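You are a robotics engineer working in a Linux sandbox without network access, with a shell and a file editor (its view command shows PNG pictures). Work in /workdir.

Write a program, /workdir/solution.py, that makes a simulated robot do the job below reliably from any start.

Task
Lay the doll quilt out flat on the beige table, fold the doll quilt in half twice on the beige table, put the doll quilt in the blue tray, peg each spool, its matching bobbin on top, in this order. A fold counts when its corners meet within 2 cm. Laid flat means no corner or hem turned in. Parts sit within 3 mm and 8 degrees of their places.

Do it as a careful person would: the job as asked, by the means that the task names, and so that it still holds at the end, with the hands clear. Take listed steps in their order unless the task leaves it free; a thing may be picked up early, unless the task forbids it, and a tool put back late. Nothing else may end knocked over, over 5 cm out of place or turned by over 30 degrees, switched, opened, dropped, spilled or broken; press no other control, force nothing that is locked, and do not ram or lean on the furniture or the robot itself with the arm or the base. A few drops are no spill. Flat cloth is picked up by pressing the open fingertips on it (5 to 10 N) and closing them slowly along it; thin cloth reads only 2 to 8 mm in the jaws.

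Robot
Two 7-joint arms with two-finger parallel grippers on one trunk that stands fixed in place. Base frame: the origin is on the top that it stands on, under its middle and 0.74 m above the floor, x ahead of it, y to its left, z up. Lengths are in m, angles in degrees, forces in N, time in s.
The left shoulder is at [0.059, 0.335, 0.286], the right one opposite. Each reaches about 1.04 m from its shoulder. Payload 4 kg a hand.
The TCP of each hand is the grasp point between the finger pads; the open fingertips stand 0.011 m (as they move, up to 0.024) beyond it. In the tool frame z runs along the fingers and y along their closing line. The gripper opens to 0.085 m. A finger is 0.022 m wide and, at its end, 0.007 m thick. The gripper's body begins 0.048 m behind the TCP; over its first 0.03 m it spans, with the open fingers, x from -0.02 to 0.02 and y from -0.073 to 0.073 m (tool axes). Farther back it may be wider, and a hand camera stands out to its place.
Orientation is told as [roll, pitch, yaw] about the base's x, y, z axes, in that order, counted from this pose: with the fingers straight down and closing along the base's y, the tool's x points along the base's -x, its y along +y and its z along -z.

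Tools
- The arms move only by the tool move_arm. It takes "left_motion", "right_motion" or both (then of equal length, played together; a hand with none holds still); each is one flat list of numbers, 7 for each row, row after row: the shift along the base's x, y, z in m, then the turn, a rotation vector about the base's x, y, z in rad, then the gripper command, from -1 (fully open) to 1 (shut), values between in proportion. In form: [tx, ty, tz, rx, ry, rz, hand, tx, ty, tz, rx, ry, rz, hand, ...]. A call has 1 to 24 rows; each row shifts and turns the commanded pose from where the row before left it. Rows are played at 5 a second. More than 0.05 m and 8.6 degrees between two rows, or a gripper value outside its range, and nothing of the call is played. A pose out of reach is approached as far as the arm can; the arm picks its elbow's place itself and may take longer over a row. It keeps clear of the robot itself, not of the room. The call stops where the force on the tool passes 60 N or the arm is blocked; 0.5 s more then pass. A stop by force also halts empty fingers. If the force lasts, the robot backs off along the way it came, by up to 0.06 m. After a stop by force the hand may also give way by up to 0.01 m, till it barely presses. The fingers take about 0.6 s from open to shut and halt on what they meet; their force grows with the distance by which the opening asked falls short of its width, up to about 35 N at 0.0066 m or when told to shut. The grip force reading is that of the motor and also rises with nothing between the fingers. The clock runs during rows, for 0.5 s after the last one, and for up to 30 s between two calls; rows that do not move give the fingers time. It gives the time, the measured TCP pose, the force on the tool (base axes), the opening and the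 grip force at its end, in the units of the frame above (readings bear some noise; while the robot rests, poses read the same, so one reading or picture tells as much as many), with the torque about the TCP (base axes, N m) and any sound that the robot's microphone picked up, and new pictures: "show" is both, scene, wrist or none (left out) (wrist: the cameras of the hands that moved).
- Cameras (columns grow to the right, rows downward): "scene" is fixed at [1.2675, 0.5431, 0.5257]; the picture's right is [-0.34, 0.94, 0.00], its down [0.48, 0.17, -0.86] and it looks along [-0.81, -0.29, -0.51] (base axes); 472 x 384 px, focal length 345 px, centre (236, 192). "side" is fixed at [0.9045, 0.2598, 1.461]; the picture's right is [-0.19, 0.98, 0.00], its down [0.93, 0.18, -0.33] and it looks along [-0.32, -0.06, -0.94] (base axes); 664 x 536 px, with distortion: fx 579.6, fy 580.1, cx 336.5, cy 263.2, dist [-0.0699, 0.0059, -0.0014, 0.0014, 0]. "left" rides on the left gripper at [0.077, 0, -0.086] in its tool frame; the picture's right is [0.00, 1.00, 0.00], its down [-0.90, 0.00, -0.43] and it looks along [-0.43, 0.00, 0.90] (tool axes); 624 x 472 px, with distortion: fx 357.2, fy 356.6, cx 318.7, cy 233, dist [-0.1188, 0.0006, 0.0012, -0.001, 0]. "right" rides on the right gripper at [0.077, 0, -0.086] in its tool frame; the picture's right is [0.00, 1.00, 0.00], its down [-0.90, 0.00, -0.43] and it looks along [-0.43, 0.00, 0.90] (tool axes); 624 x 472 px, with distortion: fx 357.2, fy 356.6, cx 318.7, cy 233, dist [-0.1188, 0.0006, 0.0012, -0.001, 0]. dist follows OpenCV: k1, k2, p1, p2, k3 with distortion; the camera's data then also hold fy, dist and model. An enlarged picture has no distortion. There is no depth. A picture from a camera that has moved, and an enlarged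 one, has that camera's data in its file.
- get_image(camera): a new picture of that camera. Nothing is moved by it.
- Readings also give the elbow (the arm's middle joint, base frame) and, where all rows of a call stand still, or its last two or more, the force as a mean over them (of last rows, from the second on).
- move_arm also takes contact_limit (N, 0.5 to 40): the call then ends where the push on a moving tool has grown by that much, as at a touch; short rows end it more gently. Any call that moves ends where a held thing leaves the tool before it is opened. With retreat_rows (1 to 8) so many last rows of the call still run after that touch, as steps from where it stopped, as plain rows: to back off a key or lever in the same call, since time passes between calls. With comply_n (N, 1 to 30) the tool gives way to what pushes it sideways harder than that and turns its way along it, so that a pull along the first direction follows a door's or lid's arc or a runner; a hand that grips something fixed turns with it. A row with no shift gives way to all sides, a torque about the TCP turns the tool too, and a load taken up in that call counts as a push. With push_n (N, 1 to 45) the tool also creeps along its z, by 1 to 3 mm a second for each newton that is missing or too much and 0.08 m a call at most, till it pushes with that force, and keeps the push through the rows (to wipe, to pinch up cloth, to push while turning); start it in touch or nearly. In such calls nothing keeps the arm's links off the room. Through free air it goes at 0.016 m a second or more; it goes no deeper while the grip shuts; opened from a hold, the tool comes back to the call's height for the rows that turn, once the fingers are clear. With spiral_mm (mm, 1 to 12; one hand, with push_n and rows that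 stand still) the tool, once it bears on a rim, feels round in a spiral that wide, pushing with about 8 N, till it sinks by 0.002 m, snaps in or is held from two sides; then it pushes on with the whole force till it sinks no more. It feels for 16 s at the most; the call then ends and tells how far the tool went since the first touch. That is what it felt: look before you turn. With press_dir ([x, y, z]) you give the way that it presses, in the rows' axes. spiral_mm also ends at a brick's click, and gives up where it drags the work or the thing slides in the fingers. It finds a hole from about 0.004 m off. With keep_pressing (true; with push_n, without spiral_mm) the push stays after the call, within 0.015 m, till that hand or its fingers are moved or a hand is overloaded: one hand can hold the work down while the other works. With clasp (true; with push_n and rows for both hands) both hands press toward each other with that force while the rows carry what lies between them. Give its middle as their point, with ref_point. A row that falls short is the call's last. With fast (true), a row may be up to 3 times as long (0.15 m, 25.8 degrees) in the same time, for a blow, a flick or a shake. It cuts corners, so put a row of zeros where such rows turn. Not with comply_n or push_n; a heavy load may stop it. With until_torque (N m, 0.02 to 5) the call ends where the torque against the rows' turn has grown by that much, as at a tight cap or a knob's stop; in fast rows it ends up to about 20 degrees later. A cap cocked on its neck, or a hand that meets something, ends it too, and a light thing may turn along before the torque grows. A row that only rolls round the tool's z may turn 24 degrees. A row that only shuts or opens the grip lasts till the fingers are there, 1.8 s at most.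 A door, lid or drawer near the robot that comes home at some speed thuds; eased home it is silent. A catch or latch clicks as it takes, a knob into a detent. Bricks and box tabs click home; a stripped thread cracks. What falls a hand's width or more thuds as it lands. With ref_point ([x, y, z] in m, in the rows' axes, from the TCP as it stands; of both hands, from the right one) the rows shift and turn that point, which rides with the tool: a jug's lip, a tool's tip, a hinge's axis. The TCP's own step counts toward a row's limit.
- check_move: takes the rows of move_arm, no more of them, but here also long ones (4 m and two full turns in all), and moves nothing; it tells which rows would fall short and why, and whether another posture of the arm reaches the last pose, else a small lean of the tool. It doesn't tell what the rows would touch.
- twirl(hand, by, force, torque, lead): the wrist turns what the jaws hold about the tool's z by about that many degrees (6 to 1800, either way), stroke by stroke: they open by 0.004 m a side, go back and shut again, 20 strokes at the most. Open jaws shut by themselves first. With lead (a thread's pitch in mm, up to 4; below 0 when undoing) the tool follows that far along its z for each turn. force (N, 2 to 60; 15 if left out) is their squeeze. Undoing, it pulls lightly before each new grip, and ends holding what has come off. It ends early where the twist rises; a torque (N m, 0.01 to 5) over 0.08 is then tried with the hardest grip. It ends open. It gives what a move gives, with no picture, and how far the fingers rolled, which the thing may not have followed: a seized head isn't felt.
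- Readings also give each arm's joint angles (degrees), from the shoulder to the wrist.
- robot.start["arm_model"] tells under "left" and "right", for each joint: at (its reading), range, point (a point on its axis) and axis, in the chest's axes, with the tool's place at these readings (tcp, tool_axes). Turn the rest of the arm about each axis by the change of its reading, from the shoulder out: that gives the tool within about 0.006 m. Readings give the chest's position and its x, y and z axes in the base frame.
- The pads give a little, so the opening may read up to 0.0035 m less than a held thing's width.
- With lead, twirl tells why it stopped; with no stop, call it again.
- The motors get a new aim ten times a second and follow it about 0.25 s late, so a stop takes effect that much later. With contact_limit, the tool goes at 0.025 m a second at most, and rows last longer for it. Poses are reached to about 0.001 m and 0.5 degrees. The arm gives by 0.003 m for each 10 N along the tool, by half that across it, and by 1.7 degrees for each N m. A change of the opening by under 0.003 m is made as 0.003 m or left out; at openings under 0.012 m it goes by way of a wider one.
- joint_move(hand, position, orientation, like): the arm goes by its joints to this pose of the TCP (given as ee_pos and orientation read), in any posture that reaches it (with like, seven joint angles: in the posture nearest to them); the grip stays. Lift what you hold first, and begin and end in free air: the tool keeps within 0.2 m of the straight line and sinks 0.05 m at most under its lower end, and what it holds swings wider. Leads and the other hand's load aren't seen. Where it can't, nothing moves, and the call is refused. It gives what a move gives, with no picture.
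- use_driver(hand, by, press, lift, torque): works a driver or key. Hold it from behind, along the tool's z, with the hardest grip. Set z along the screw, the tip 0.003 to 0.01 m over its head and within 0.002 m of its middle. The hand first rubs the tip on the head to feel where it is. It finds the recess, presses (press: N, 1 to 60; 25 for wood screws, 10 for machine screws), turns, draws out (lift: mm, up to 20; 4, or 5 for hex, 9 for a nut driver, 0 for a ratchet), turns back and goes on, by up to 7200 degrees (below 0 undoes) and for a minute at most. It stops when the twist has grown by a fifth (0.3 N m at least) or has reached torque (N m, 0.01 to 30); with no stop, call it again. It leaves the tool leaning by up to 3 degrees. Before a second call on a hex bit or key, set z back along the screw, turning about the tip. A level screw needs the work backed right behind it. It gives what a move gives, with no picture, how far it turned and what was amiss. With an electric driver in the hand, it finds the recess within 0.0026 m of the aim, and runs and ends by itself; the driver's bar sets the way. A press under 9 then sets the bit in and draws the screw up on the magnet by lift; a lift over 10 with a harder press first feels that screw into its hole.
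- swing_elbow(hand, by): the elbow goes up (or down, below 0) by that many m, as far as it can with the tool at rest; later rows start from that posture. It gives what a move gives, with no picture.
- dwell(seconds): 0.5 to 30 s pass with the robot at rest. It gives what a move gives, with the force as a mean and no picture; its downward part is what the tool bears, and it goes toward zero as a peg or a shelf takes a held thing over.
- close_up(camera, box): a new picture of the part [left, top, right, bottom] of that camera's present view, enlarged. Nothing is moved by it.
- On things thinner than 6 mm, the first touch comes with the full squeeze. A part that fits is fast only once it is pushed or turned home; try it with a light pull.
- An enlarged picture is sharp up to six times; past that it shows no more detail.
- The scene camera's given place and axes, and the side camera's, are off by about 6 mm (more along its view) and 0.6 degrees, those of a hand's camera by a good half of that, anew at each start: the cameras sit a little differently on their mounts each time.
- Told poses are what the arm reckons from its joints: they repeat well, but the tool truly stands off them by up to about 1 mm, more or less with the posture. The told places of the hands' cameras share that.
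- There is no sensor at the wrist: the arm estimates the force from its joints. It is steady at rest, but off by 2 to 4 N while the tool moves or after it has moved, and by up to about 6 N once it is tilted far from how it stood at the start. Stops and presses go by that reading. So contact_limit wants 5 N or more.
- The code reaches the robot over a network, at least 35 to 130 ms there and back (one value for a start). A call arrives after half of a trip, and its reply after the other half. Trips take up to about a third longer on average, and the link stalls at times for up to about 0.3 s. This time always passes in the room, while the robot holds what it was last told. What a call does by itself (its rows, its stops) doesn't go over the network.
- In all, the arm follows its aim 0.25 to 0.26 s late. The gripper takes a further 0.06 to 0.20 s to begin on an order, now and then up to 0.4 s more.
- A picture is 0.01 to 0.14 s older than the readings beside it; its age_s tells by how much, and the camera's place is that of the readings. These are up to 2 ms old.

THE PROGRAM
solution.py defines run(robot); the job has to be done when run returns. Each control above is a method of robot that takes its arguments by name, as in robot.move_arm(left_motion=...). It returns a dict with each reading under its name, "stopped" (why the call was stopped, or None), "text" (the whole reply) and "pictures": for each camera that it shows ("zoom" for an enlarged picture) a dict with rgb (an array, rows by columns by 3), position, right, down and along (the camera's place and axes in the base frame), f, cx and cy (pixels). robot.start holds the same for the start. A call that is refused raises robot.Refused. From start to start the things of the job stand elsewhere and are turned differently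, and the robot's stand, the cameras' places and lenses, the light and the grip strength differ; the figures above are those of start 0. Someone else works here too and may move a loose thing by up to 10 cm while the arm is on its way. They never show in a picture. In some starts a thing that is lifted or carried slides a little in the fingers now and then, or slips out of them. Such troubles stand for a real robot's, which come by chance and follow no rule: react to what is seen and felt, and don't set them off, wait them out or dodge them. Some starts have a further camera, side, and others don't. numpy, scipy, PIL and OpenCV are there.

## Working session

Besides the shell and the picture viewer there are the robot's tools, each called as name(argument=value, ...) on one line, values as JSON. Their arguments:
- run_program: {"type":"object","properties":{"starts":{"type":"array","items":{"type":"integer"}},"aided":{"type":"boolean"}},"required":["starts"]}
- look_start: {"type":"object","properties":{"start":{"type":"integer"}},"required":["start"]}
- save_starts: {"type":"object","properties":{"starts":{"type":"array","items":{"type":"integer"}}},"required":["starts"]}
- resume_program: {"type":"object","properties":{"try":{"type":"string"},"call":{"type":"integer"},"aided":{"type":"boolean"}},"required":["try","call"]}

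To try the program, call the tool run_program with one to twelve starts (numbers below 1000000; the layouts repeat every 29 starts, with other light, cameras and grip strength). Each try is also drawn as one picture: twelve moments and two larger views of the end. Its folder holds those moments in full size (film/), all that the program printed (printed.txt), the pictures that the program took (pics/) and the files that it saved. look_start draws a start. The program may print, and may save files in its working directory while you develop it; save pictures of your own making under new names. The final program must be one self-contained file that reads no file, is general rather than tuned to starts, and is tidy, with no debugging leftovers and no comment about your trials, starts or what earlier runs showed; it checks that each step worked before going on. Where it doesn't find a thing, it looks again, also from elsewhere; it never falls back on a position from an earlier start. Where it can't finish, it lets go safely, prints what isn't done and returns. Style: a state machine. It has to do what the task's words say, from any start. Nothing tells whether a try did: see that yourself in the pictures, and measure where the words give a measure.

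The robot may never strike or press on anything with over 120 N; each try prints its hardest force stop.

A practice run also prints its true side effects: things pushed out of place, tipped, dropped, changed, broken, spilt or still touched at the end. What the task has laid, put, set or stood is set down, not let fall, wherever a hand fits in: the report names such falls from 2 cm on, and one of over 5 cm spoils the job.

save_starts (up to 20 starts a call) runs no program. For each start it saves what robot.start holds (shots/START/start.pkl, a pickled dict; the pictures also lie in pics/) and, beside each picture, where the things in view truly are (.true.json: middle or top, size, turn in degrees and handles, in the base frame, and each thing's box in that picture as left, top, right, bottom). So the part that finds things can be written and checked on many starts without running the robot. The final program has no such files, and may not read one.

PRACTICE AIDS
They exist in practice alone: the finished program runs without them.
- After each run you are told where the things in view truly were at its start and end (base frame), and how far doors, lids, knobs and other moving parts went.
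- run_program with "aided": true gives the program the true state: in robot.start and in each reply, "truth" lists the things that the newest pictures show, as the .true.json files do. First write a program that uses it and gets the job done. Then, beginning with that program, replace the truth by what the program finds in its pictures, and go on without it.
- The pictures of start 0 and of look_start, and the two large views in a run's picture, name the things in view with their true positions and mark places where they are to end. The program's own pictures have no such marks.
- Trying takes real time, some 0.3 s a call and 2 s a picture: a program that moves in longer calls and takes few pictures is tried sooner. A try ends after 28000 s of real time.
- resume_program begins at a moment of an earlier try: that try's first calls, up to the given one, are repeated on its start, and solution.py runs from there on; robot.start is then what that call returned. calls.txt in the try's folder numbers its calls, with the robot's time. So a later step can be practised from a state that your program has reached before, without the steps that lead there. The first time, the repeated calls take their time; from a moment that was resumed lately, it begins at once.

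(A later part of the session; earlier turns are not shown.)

View /tmp/m.png

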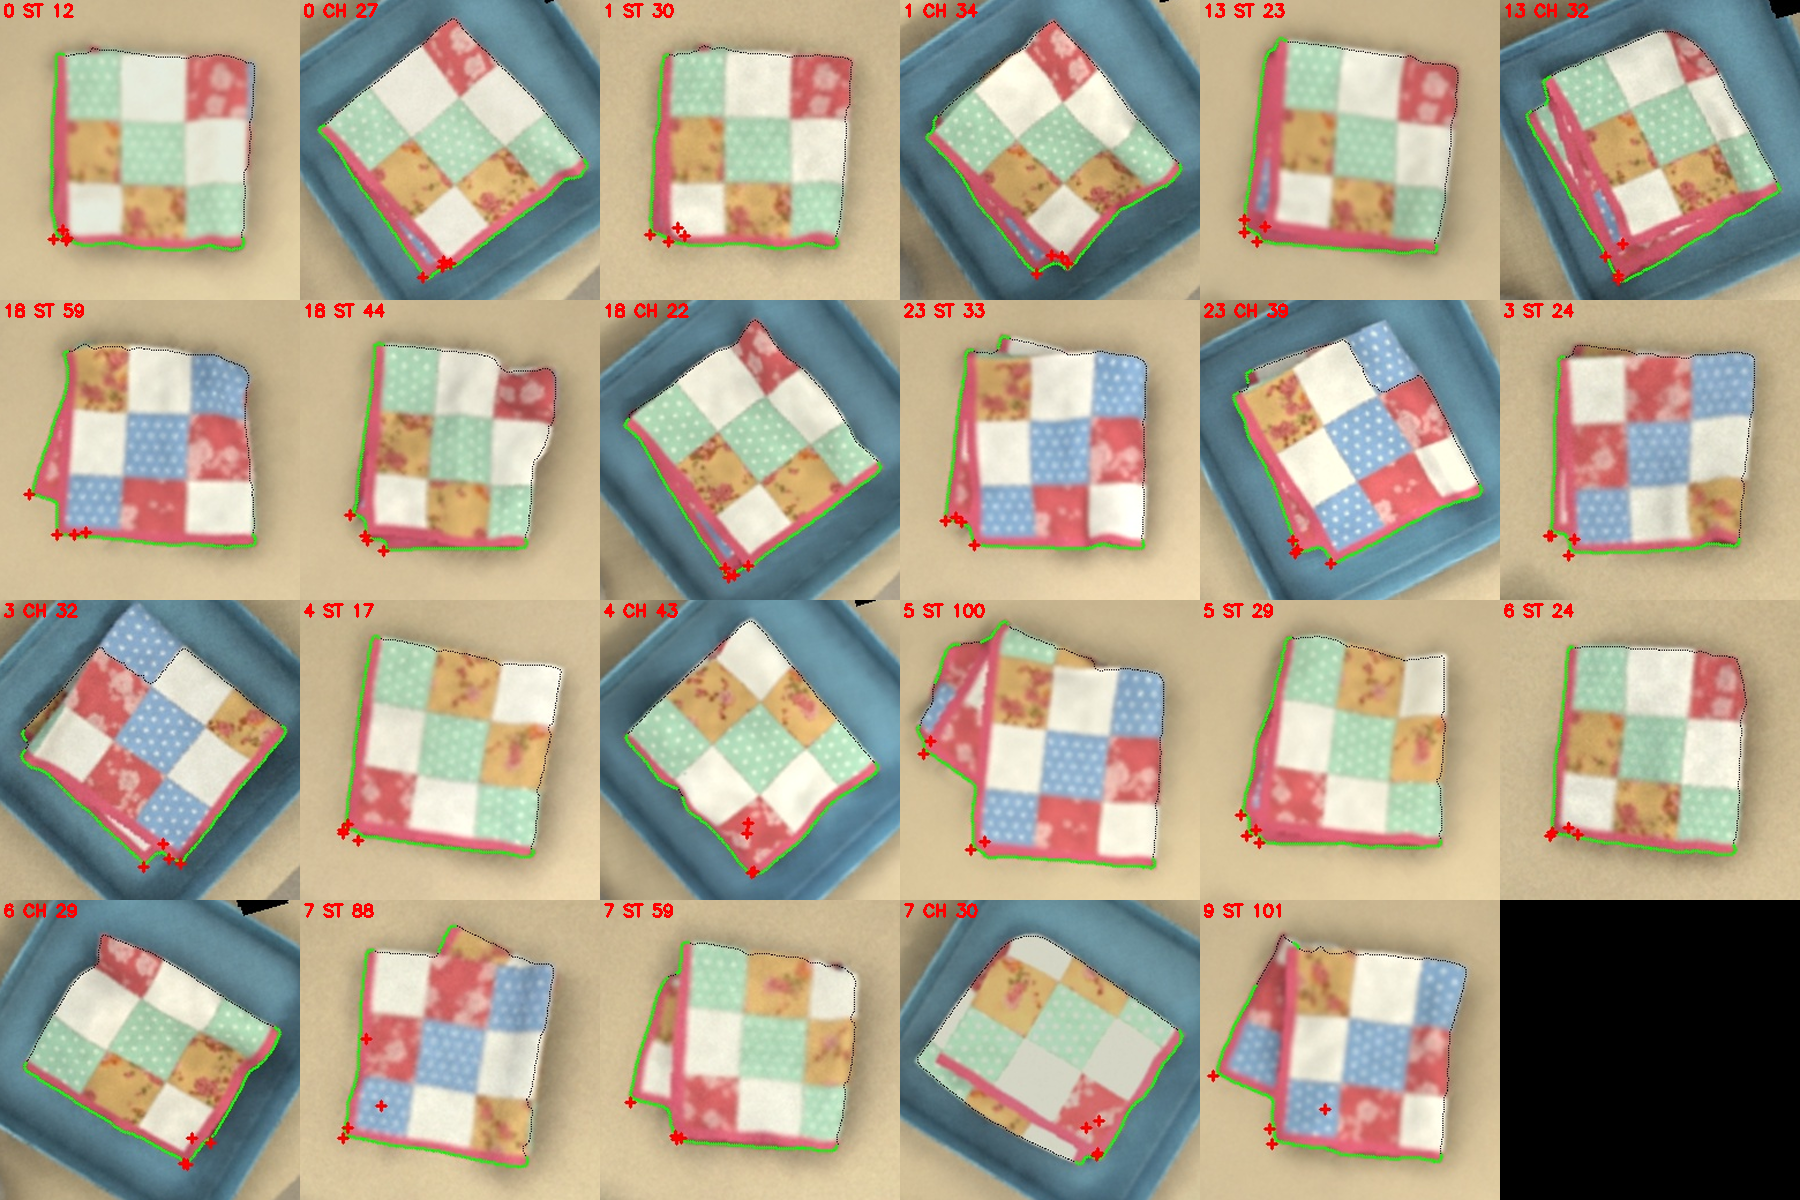

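```bash
cd /workdir; for r in 029 030 031 032 033 034 035 036 037 038 039 040 041 042 043 044 045 046; do echo "--- $r $(grep CFG runs/${r}_*/log.txt | cut -c8-)"; grep -e 'REL closed' -e 'REL released' runs/${r}_*/log.txt | head -2 | cut -c12-130; done; python3 -c "import mujoco" 2>&1 | tail -1
```

```text
--- 029 
--- 030 
--- 031 CFG {'w2': 0.08, 'push2': 16}
closed   [(-131, -81, 1), (139, -64, 1), (129, -73, 3), (-130, -82, 4)] all 271 top 33 gaps 0.0109 0.0032
released [(-161, -64, 2), (-158, -77, 10), (-131, -93, 1), (-147, -69, 6)] all 41 top 27 gaps 0.0353 0.0353
--- 032 CFG {'w2': 0.06, 'push2': 22}
closed   [(-139, -78, 1), (138, -82, 1), (133, -87, 4), (-138, -80, 4)] all 277 top 30 gaps 0.0053 0.0032
released [(-162, -66, 1), (-148, -49, 1), (-126, -67, 7), (-160, -68, 3)] all 36 top 39 gaps 0.0347 0.0353
--- 033 CFG {'w2': 0.08, 'push2': 9}
closed   [(-133, -78, 1), (132, -80, 1), (126, -85, 4), (-133, -78, 4)] all 267 top 34 gaps 0.0028 0.0028
released [(-155, -64, 9), (-155, -71, 6), (-130, -77, 1), (-146, -77, 7)] all 29 top 33 gaps 0.0347 0.0347
--- 034 CFG {'w2': 0.085, 'push2': 22}
closed   [(-130, -75, 1), (130, -73, 1), (132, -73, 4), (-130, -76, 4)] all 264 top 35 gaps 0.0032 0.0035
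released [(-145, -81, 1), (-147, -72, 1), (-133, -77, 1), (-145, -82, 2)] all 14 top 30 gaps 0.0347 0.0353
--- 035 CFG {'o2': 0.003}
closed   [(-131, -70, 1), (126, -78, 1), (128, -76, 5), (-118, -77, 4)] all 260 top 36 gaps 0.0483 0.0483
released [(-113, 19, 1), (76, 77, 1), (-60, 12, 1), (-35, -8, 1)] all 198 top 46 gaps 0.0399 0.0399
--- 036 CFG {'o2': 0.003, 'l2': 0.005}
closed   [(-128, -70, 1), (132, -72, 1), (134, -73, 4), (-129, -71, 4)] all 264 top 35 gaps 0.0056 0.0035
released [(-139, -83, 4), (-140, -81, 3), (-132, -80, 1), (-145, -79, 5)] all 13 top 26 gaps 0.0357 0.0353
--- 037 CFG {'o2': 0.003, 'push2': 30}
released [(-133, -67, 1), (126, -82, 1), (129, -82, 4), (-123, -73, 3)] all 264 top 27 gaps 0.0399 0.0388
--- 038 CFG {'o2': 0.003, 'l2': 0.002, 'st': 0.005}
closed   [(-126, -78, 1), (130, -81, 1), (130, -83, 4), (-125, -79, 3)] all 257 top 40 gaps 0.0035 0.0077
released [(-144, -74, 4), (-143, -74, 3), (-131, -78, 1), (-146, -76, 7)] all 16 top 18 gaps 0.0357 0.0353
--- 039 CFG {'split': ((0, 3), (3, 7), (7, 10), (10, 13), (13, 99))}
closed   [(-128, -67, 1), (132, -69, 1), (132, -72, 5), (-128, -69, 4)] all 261 top 34 gaps 0.0035 0.0059
released [(-78, -15, 5), (-38, -6, 0), (-14, -41, 1), (-70, -2, 1)] all 69 top 35 gaps 0.0399 0.0399
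--- 040 CFG {'push2': 26, 'w3': 0.085}
closed   [(-129, -66, 1), (133, -74, 1), (133, -75, 4), (-129, -67, 4)] all 264 top 33 gaps 0.0035 0.0032
released [(-142, -98, 1), (-144, -72, 1), (-133, -78, 1), (-143, -97, 3)] all 26 top 18 gaps 0.0353 0.0353
--- 041 CFG {'span2': 0.095, 'l2': 0.013}
closed   [(-132, -53, 1), (132, -62, 1), (133, -66, 4), (-131, -50, 4)] all 266 top 36 gaps 0.0035 0.0032
released [(-145, -48, 7), (-144, -52, 8), (-134, -63, 1), (-142, -35, 6)] all 30 top 47 gaps 0.0347 0.0353
--- 042 CFG {'span2': 0.095, 'l2': 0.011, 'o2': 0.0}
closed   [(-129, -64, 1), (129, -65, 1), (127, -71, 4), (-130, -64, 4)] all 260 top 38 gaps 0.0032 0.0028
released [(-147, -60, 7), (-146, -61, 6), (-135, -69, 1), (-146, -55, 7)] all 19 top 17 gaps 0.0357 0.0347
--- 043 CFG {'lead': 4}
closed   [(-130, -73, 1), (133, -67, 1), (136, -67, 4), (-130, -74, 4)] all 267 top 33 gaps 0.0049 0.0053
released [(-149, -61, 3), (-145, -59, 2), (-133, -66, 1), (-150, -68, 4)] all 17 top 29 gaps 0.0353 0.0353
--- 044 CFG {'lead': 5, 'o2': 0.0}
closed   [(-130, -77, 1), (126, -81, 1), (126, -83, 5), (-130, -79, 4)] all 257 top 34 gaps 0.0028 0.0032
released [(-143, -75, 1), (-133, -77, 1), (-111, -82, 1), (-146, -77, 4)] all 35 top 28 gaps 0.0347 0.0353
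--- 045 CFG {'pre': 1, 'w2': 0.045, 'push2': 7}
closed   [(-30, -323, 1), (146, -116, 1), (141, -118, 5), (-33, -313, 4)] all 272 top 41 gaps 0.0851 0.0028
released [(-42, -336, 1), (157, -105, 1), (154, -109, 5), (-45, -331, 4)] all 305 top 31 gaps 0.0851 0.0395
--- 046 CFG {'pre': 1, 'w2': 0.045, 'push2': 7, 'o2': 0.0}
closed   [(-29, -326, 1), (134, -120, 1), (135, -119, 4), (-26, -329, 4)] all 265 top 38 gaps 0.0851 0.0024
released [(-41, -340, 1), (138, -111, 1), (141, -109, 4), (-40, -343, 4)] all 296 top 32 gaps 0.0851 0.0403
```

```bash
cd /workdir; ls; wc -l src/*.py dev/*.py; cat src/f_cloth.py
```

```text
__pycache__
bak
dev
pics
runs
shots
solution.py
src
start0
view
   291 src/a_core.py
   214 src/b_vision.py
   172 src/c_things.py
   173 src/d_quilt.py
    69 src/e_scene.py
   384 src/f_cloth.py
   286 src/g_parts.py
   213 src/h_job.py
   101 dev/dbg.py
    20 dev/e1.py
    49 dev/e10.py
    37 dev/e11.py
    46 dev/e12.py
    16 dev/e13.py
    21 dev/e2.py
    29 dev/e3.py
     9 dev/e4.py
    40 dev/e5.py
    36 dev/e6.py
    30 dev/e7.py
    30 dev/e8.py
    37 dev/e9.py
    14 dev/fm.py
    27 dev/kin.py
    11 dev/ld.py
    69 dev/lib0.py
    73 dev/lib1.py
    25 dev/lq.py
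    27 dev/map.py
    16 dev/mont.py
     8 dev/qm.py
     5 dev/r_all.py
     6 dev/r_p2.py
    11 dev/r_p3.py
    28 dev/r_peg.py
     3 dev/sub.py
     9 dev/summ.py
    15 dev/summ2.py
    34 dev/t_cal.py
    29 dev/t_cal2.py
    24 dev/t_cal3.py
    24 dev/t_cg.py
    17 dev/t_cl.py
    19 dev/t_cn.py
     9 dev/t_hold.py
    19 dev/t_m.py
    34 dev/t_parts.py
     8 dev/t_q.py
     8 dev/t_q2.py
     7 dev/t_s.py
    61 dev/x1.py
    25 dev/x2.py
    23 dev/x3.py
    12 dev/x4.py
    28 dev/x5.py
     9 dev/x6.py
  3040 total


# ---------------------------------------------------------------------------- handling the quilt

@dataclass
class Pinch:
    """Where open fingertips press on the cloth, and how the hand shifts while they close."""
    xy: np.ndarray
    yaw: float
    lean: float
    width: float
    shift: tuple = (0.0, 0.0)


PACKET_SPAN, PACKET_YAW = 0.128, TABLE_YAW + 40


def stance(hand, direction, span):
    """The yaw and lean of one of two hands side by side, the left one toward the direction.

    Hands that are close lean apart, to keep their wrists clear of each other.
    """
    lean = np.interp(span, [PACKET_SPAN, 0.22], [9.0, 0.0]) * (1 if hand == "left" else -1)
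    return (direction, lean) if span < 0.16 else (direction + 180, -lean)


def pair(middle, z, direction, span, trail=(0.0, 0.0)):
    """Way points for both hands side by side. trail is a further tilt, for hands that are close."""
    ways = {}
    for hand, side in zip(HANDS, (1, -1)):
        yaw, lean = stance(hand, direction, span)
        ways[hand] = dict(p=at(middle + side * span / 2 * along(direction), z), yaw=yaw,
                          tilt="reach" if span > 0.22 or z > 0.26 else leaning(yaw, lean) + trail)
    return ways


class QuiltHandler:
    """Looks at, spreads, folds and carries the quilt.

    Cloth is always lifted clear and then drawn over the table as it is lowered, so that it
    comes to lie straight behind the hands.
    """

    HELD_GAP = 0.0009

    def __init__(self, arms, eyes, scene):
        self.arms, self.eyes, self.scene = arms, eyes, scene
        self.area = None
        self.untouched = False
        self.drawn = np.zeros(2)

    def look(self):
        """Finds the quilt's whole outline from above, with more pictures where one doesn't do."""
        scene = self.scene
        near = self.area.centre if scene.quilt is None else scene.quilt.centre
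        spots = [self.area.centre + u * U + v * V for u, v in ((0, 0), (0.27, 0.1), (-0.3, -0.05), (0.27, -0.12))]
        hand = "left" if near @ U > self.area.centre @ U + 0.12 or near @ U < self.area.centre @ U - 0.15 else "right"
        aim, views = near, []
        for _ in range(5):
            self.arms.park(HANDS[hand == "left"])
            offset, height = (0.11, 0.51) if hand == "right" else (0.0, 0.42)
            views.append(self.eyes.look_down(hand, aim - offset * U, height, TABLE_YAW + 180))
            scene.note_furniture(views[-1])
            quilt = find_quilt(views, near, scene)
            if quilt is not None and not len(quilt.hidden):
                scene.quilt, self.untouched = quilt, True
                show(quilt)  #DBG
                return quilt
            if quilt is None:
                hand, near, views = "left", spots[0], []
                spots.append(spots.pop(0))
            aim = near if quilt is None else 0.7 * quilt.hidden[len(quilt.hidden) // 2] + 0.3 * quilt.centre
        raise Mishap("the whole quilt doesn't show")

    def feasible(self, pinches):
        """Gives each pinch the least lean that its hand can take there; tells whether all have one."""
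        obstacles = self.scene.obstacles(cloth=False)
        for hand, pinch in pinches.items():
            for lean in sorted(pinch.lean + np.arange(-30, 31, 2), key=lambda lean: abs(lean - pinch.lean)):
                tilt = leaning(pinch.yaw, lean)
                if (all(in_reach(hand, at(pinch.xy, z), pinch.yaw, tilt) for z in (0.02, 0.12))
                        and clearance(at(pinch.xy, 0.022), tool_axes(pinch.yaw, tilt), pinch.width, obstacles) > 0.005):
                    pinch.lean = lean
                    break
            else:
                return False
        return True

    def touch(self, pinches, quilt):
        """Sets the open fingertips on the cloth, after a closer look at each spot."""
        arms, self.untouched = self.arms, False
        ways = {h: [dict(p=at(p.xy, 0.10), yaw=p.yaw, tilt=leaning(p.yaw, p.lean), gap=p.width)] for h, p in pinches.items()}
        if len(pinches) == 2:
            apart = pinches["left"].xy - pinches["right"].xy
            aside = unit(apart) * max(0.32 - norm(apart), 0.0) / 2
            for hand, side in zip(HANDS, (1, -1)):
                ways[hand].insert(0, dict(ways[hand][0], p=at(pinches[hand].xy + side * aside, 0.17)))
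        else:
            (hand, only), = pinches.items()
            arms.park(HANDS[hand == "left"])
            ways[hand].insert(0, dict(ways[hand][0], p=at(only.xy, 0.17)))
        arms.move(ways)
        for hand, pinch in pinches.items():
            if norm(arms.pos(hand) - at(pinch.xy, 0.10)) > 0.006:
                raise Mishap("the %s hand doesn't get to the quilt" % hand)
            if quilt is None: continue  #DBG
            drift = quilt.drift(self.eyes.look(hand), pinch.xy)
            if drift is not None:
                pinch.xy = pinch.xy + drift
            elif not quilt.still_at(self.eyes.last, pinch.xy):
                raise Mishap("the quilt has moved")
        arms.move({h: [dict(p=at(p.xy, 0.036), yaw=p.yaw, tilt=leaning(p.yaw, p.lean))] for h, p in pinches.items()})
        arms.move({h: [dict(p=at(p.xy, 0.005))] for h, p in pinches.items()}, step=0.005, contact_limit=6)
        mark('touch', arms)  #DBG

    def pinch(self, pinches, quilt, push=7):
        """Presses the open fingertips on the cloth and closes them along it."""
        arms = self.arms
        self.touch(pinches, quilt)
        arms.play({h: [[*np.divide(p.shift, 4), 0, 0, 0, 0, grip] for grip in np.linspace(arms.grip[h], 1, 5)[1:]]
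                   + [[0, 0, 0, 0, 0, 0, 1]] for h, p in pinches.items()}, push_n=push)
        mark('closed', arms)  #DBG
        self.check_grip(pinches)

    def gather(self, pinches, quilt, press, lead=0):
        """A pinch for several layers: slow, and under a steady press that keeps them from sliding on each other.

        The right hand is ahead of the left one by lead steps.
        """
        arms = self.arms
        self.touch(pinches, quilt)
        ways = {h: [] for h in pinches}
        for hand, pinch in pinches.items():
            start = arms.pos(hand)
            for closed, share in zip((0, 0, 0, 0.04, 0.08, 0.13, 0.19, 0.26, 0.34, 0.43, 0.53, 0.64, 0.76, 0.88, 1, 1, 1), [1] * 13 + [0.7] + [0.3] * 3):
                gap = pinch.width * (1 - closed)
                longer = (tip_reach(gap) - tip_reach(pinch.width)) * arms.axes(hand)[:, 2]
                ways[hand].append(dict(p=start + at(closed * np.array(pinch.shift), -share * press * ARM_GIVE) - longer, gap=gap))
        arms.move(dict(left=ways["left"][:1] * lead + ways["left"], right=ways["right"] + ways["right"][-1:] * lead))
        mark('closed', arms)  #DBG
        self.check_grip(pinches)

    def check_grip(self, hands):
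        for hand in hands:
            if self.arms.gap(hand) < self.HELD_GAP:
                raise Mishap("the %s hand has no cloth" % hand)

    def carry(self, pairs, step=0.045):
        self.arms.move({h: [ways[h] for ways in pairs] for h in HANDS}, step=step)
        mark('carried', self.arms)  #DBG
        self.check_grip(HANDS)

    def held_pair(self):
        """The middle between the hands, and the direction and distance from the right one to the left."""
        left, right = (self.arms.pos(h)[:2] for h in HANDS)
        return (left + right) / 2, heading(left - right), norm(left - right)

    def release(self, hands, gap):
        """Opens the fingers and draws them out of the cloth, the two hands away from each other."""
        arms = self.arms
        arms.set_gap(hands, gap)
        out = {h: arms.pos(h) - 0.05 * arms.axes(h)[:, 2] for h in hands}
        ways = {h: [dict(p=p), dict(p=at(p, max(p[2], 0.13)))] for h, p in out.items()}
        if len(hands) == 2:
            middle, direction, span = self.held_pair()
            for hand, way in pair(middle, 0.2, direction, max(span, 0.32)).items():
                ways[hand].append(dict(p=way["p"], tilt="reach"))
        while arms.move(ways, may_stop=True) and "left the tool" in arms.read["stopped"]:
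            pass
        mark('released', arms)  #DBG

    def put_down(self):
        """After a mishap, lowers whatever cloth is still held onto the work area and lets go."""
        arms, area = self.arms, self.area
        shut = [h for h in HANDS if arms.grip[h] > 0.99]
        if any(arms.gap(h) >= self.HELD_GAP and arms.pos(h)[2] > 0.06 for h in shut):
            middle, direction, span = self.held_pair()
            close = len(shut) == 2 and span < 0.16
            high, angle = (0.24, PACKET_YAW + 30) if close else (0.39, area.angle)
            path = [(area.centre + 0.06 * V, high), (area.centre + 0.03 * V, 0.2), (area.centre - 0.1 * V, 0.05)]
            if len(shut) == 2:
                pairs = [pair(middle, high, direction, span)] + [pair(xy, z, angle, span) for xy, z in path]
                ways = {h: [ways[h] for ways in pairs] for h in HANDS}
            else:
                ways = {h: [dict(p=at(xy, z), tilt="reach") for xy, z in [(arms.pos(h), high)] + path] for h in shut}
            arms.move(ways, may_stop=True)
            self.scene.quilt = None
        if shut:
            self.release(shut, 0.04)

    def drape(self, quilt, skip):
        """Lifts the quilt by a corner, or the likeliest thing to one, and draws it out along its diagonal."""
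        arms, hand = self.arms, "left"
        merit = (np.minimum(quilt.turn, 90) / 90 + quilt.is_hem + 4 * np.linalg.norm(quilt.outline - quilt.centre, axis=1))
        choices = []
        for i in np.argsort(-merit):
            if len(choices) <= skip and all(norm(quilt.outline[i] - c.xy) > 0.05 for c in choices):
                inward = quilt.inward_at(i)
                options = [Pinch(quilt.outline[i] + 0.05 * inward, heading(inward) + turn, 0.0, 0.05) for turn in (0, 180)]
                choices += [p for p in options if self.feasible({hand: p})][:1]
        if not choices:
            raise Mishap("no edge of the quilt is in reach")
        log('DRAPE', skip, round(choices[-1].xy @ U, 3), round(choices[-1].xy @ V, 3))  #DBG
        self.pinch({hand: choices[-1]}, quilt)
        forward = -unit(self.area.axes.sum(0))
        ways = [dict(p=at(self.area.centre + d * forward, z), yaw=heading(forward) - 90, tilt="reach")
                for d, z in ((-0.28, 0.48), (-0.23, 0.34), (0.12, 0.07), (0.21, 0.04))]
        arms.go(hand, dict(p=at(arms.pos(hand), 0.12)), dict(p=at((arms.pos(hand)[:2] + quilt.centre) / 2, 0.36), tilt="reach"), ways[0])
        mark('hanging', arms)  #DBG
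        self.check_grip([hand])
        arms.go(hand, *ways[1:], step=0.035)
        self.release([hand], 0.05)
        self.scene.quilt, self.drawn = None, forward
        return True

    def edge_pinches(self, edge, inset, depth, width):
        """A pinch across an edge near each of its ends, or None if the hands can't get there."""
        for give in ((0, 0), (0.025, 0), (0, 0.025), (0.05, 0), (0, 0.05)):
            spots = edge.spots(inset + give[0], inset + give[1])
            if abs(wrap(heading(spots[0] - spots[1]) - TABLE_YAW - 35)) > 90:
                spots.reverse()
            apart = spots[0] - spots[1]
            pinches = {h: Pinch(xy + depth * edge.inward, *stance(h, heading(apart), norm(apart)), width, width / 2 * edge.inward)
                       for h, xy in zip(HANDS, spots)}
            if norm(apart) > 0.18 and self.feasible(pinches):
                return pinches
        return None

    def spread(self, quilt, edges, turn_over=False):
        """Lifts the quilt by the best of these edges, pulls that taut and lays it down square.

        The best is a long hem that trailed when the quilt was last laid down.
        """
        def merit(edge, pinches):
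            return min(norm(pinches["left"].xy - pinches["right"].xy), 0.28) + 0.14 * edge.hem + 0.03 * edge.inward @ self.drawn

        grasps = [(edge, pinches) for edge in edges for pinches in [self.edge_pinches(edge, 0.024, 0.034, 0.05)] if pinches]
        if not grasps:
            return False
        edge, pinches = max(grasps, key=lambda grasp: merit(*grasp))
        log('SPREAD', round(edge.length, 3), round(edge.hem, 2), [(round(p.xy @ U, 3), round(p.xy @ V, 3), p.lean) for p in pinches.values()])  #DBG
        self.pinch(pinches, quilt)
        arms, area = self.arms, self.area
        middle, direction, span = self.held_pair()
        forward = np.sign(edge.inward @ across(along(direction))) * (1 if turn_over else -1) * area.axes[1]
        centre = area.centre + np.clip((middle - quilt.centre) @ along(direction), -0.03, 0.03) * area.axes[0]
        arms.move({h: [dict(p=at(arms.pos(h), 0.12))] for h in HANDS})
        self.carry([pair((middle + quilt.centre) / 2, 0.3, direction, span),
                    pair(centre - 0.08 * forward, 0.39, (direction + area.angle) / 2, span),
                    pair(centre - 0.16 * forward, 0.39, area.angle, span)])
        taut = pair(centre - 0.16 * forward, 0.39, area.angle, max(span, 0.37))
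        arms.move({h: [dict(p=taut[h]["p"])] for h in HANDS}, step=0.004, contact_limit=5)
        log('stretch', round(span, 3), round(self.held_pair()[2], 3))  #DBG
        self.check_grip(HANDS)
        span = max(span, self.held_pair()[2] - 0.008)
        self.carry([pair(centre + d * forward, z, area.angle, span) for d, z in
                    ((-0.21, 0.35), (-0.18, 0.29), (0.03, 0.10), (0.145, 0.07), (0.11, 0.033))], step=0.03)
        if not turn_over:
            arms.move({h: [dict(p=at(arms.pos(h), 0.015))] for h in HANDS}, step=0.005, contact_limit=5)
            arms.play({h: [[*(0.045 * forward + outward * 0.004 * area.axes[0]) / 4, 0, 0, 0, 0, grip]
                           for grip in np.linspace(1, grip_command(0.05), 5)[1:]] for h, outward in zip(HANDS, (1, -1))}, push_n=5)
        self.release(HANDS, 0.05)
        self.scene.quilt, self.drawn = None, forward
        return True

    def wipe_out(self, quilt):
        """Turns out a corner that lies over: the shut fingertips slide under it, lift it over and press it down."""
        arms, flap = self.arms, quilt.corner_gaps.max()
        corner = quilt.corners[quilt.corner_gaps.argmax()]
        inward = unit(quilt.centre - corner)
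        for hand, turn in product(HANDS[::-1], (0, 180)):
            spot = Pinch(corner + 0.011 * inward, heading(inward) + turn, 0.0, 0.0)
            if self.feasible({hand: spot}) and abs(spot.lean) < 5:
                break
        else:
            return False
        log('WIPE', hand, turn, quilt.corner_gaps.round(3))  #DBG
        arc = [(2 * flap + 0.02, 0.03), (2 * flap + 0.02, 0.003), (1.8 * flap, 0.003), (1.5 * flap, 0.55 * flap),
               (flap, 0.7 * flap), (-0.008, 0.55 * flap)]
        ways = [dict(p=at(spot.xy + d * inward, z + tip_reach(0.0))) for d, z in arc]
        self.untouched = False
        arms.park(HANDS[hand == "left"])
        arms.travel(hand, ways[0]["p"], spot.yaw, leaning(spot.yaw, spot.lean), gap=0.0)
        arms.go(hand, *ways[1:], step=0.006)
        arms.go(hand, dict(p=at(arms.pos(hand), 0.01)), step=0.005, contact_limit=5)
        mark('wiped', arms)  #DBG
        arms.go(hand, dict(p=at(arms.pos(hand), 0.1)))
        return True

    def smooth(self, quilt):
        """Presses on a whole hem and drags the quilt by it, which draws out the rucks behind."""
        arms, area = self.arms, self.area
        hems = [edge for edge in quilt.edges if edge.hem > 0.85 and edge.length > 0.29 and abs(edge.inward @ area.axes[1]) > 0.8]
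        drags = []
        for edge in hems:
            spots = self.edge_pinches(edge, 0.035, 0.024, 0.02)
            forward = -np.sign(edge.inward @ area.axes[1]) * area.axes[1]
            lead = (edge.points.mean(0) - area.centre) @ forward
            if spots and lead < QUILT_SIDE / 2 + 0.03:
                drags.append((np.ptp(edge.depths) + 0.2 * lead, edge, spots, forward, lead))
        if not drags:
            return False
        _, edge, spots, forward, lead = min(drags, key=lambda drag: drag[0])
        log('SMOOTH', round(lead, 3), forward @ V)  #DBG
        self.touch(spots, quilt)
        middle, _, span = self.held_pair()
        aside = (middle - area.centre) @ area.axes[0] - np.clip((edge.points.mean(0) - area.centre) @ area.axes[0], -0.03, 0.03)
        goal = area.centre + (max(QUILT_SIDE / 2, lead + np.clip(0.5 * (1 - quilt.share), 0.045, 0.09)) - 0.024) * forward + aside * area.axes[0]
        arms.play({h: [[*(way["p"] - arms.pos(h))[:2] / 7, 0, 0, 0, 0, arms.grip[h]]] * 7
                   for h, way in pair(goal, 0.0, area.angle, span + 0.008).items()}, push_n=5)
        self.release(HANDS, 0.02)
        self.scene.quilt = None
        return True

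    def line_pinches(self, middle, direction, span, width, shift=(0.0, 0.0)):
        """Two pinches across a line, or None if the hands can't get there."""
        pinches = {h: Pinch(way["p"][:2], *stance(h, direction, span), width, shift)
                   for h, way in pair(middle, 0.0, direction, span).items()}
        return pinches if self.feasible(pinches) else None

    def first_fold_pinches(self, quilt):
        corners = quilt.corners
        left, right = corners[[0, 3]].mean(0), corners[[1, 2]].mean(0)
        return self.line_pinches((left + right) / 2, heading(left - right), norm(left - right) - 0.033, 0.05)

    def fold_once(self, quilt):
        """Lifts the flat quilt along its middle and lays the two halves down on each other."""
        pinches = self.first_fold_pinches(quilt)
        self.pinch(pinches, quilt)
        middle, direction, span = self.held_pair()
        centre, forward = self.area.centre, self.area.axes[1]
        self.carry([pair(middle, 0.05, direction, span), pair(middle - 0.04 * forward, 0.2, direction, span)]
                   + [pair(centre + d * forward, z, self.area.angle, span) for d, z in
                      ((-0.14, 0.20), (-0.11, 0.15), (0.0, 0.05), (0.04, 0.035))], step=0.03)
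        self.release(HANDS, 0.05)
        self.scene.quilt = None

    def lay_packet(self, goal, angle, path):
        """Lifts what both hands hold, swings it round to an angle and lays it down with the fingers trailing.

        The path's points are the distance ahead of the goal, the height, and the lean of the fingers.
        """
        middle, direction, span = self.held_pair()
        span += PAR.get('st', 0.004)
        forward = along(angle - 90)
        ahead, high, lean = path[0]
        turns = [(t, direction + t * (angle - direction)) for t in (1 / 3, 2 / 3)]
        self.carry([pair(middle, 0.05, direction, span), pair(middle, high, direction, span)]
                   + [pair(middle + t * (goal + ahead * forward - middle), high, turned, span, -t * lean * along(turned - 90)) for t, turned in turns]
                   + [pair(goal + ahead * forward, high, angle, span, -lean * forward)], step=0.04)
        self.carry([pair(goal + d * forward, z, angle, span, -lean * forward) for d, z, lean in path[1:]], step=0.03)
        self.release(HANDS, 0.035)
        self.scene.quilt = None

    def fold_twice(self, quilt):
        """Lifts the folded strip across its middle and lays the two halves down on each other."""
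        box = quilt.box
        direction = box.angle + 90 * (box.size[0] > box.size[1])
        middle = box.centre + PAR.get('o2', 0.003) * along(direction + 90) - PAR.get('l2', 0.003) * along(direction)
        pinches = self.line_pinches(middle, direction, PAR.get('span2', PACKET_SPAN), PAR.get('w2', FULL_GAP))
        if pinches is None:
            return False
        self.gather(pinches, quilt, PAR.get('push2', 25), lead=PAR.get('lead', 4))
        self.lay_packet(self.area.centre - 0.03 * U + 0.02 * V, PACKET_YAW,
                        ((-0.14, 0.21, 35), (-0.09, 0.15, 35), (0.0, 0.065, 35), (0.025, 0.04, 35), (0.04, 0.03, 35)))
        return True

    def stow(self, quilt):
        """Lifts the packet by its second fold and lays it into the tray, square with the walls."""
        box, tray = quilt.box, self.scene.tray
        turns = int(np.round((PACKET_YAW - box.angle) / 90))
        direction = box.angle + 90 * turns
        inward = along(direction + 90)
        width = PAR.get('w3', 0.07)
        edge = box.centre - inward * (np.roll(box.size, turns)[1] / 2 - width / 2 + PAR.get('d3', 0.01))
        edge = edge + along(direction) * quilt.middle_along(edge, along(direction))
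        pinches = self.line_pinches(edge, direction, PACKET_SPAN, width, width / 2 * inward)
        if pinches is None:
            return False
        self.gather(pinches, quilt, PAR.get('push3', 12))
        square = (tray.angle - TABLE_YAW + 45) % 90 - 45
        self.lay_packet(tray.centre, TABLE_YAW + 90 + np.clip(square, -25, 15),
                        PAR.get('path3', ((-0.07, 0.20, 35), (-0.07, 0.16, 35), (-0.05, 0.125, 30), (0.02, 0.06, 20), (0.035, 0.04, 20))))
        return True
```

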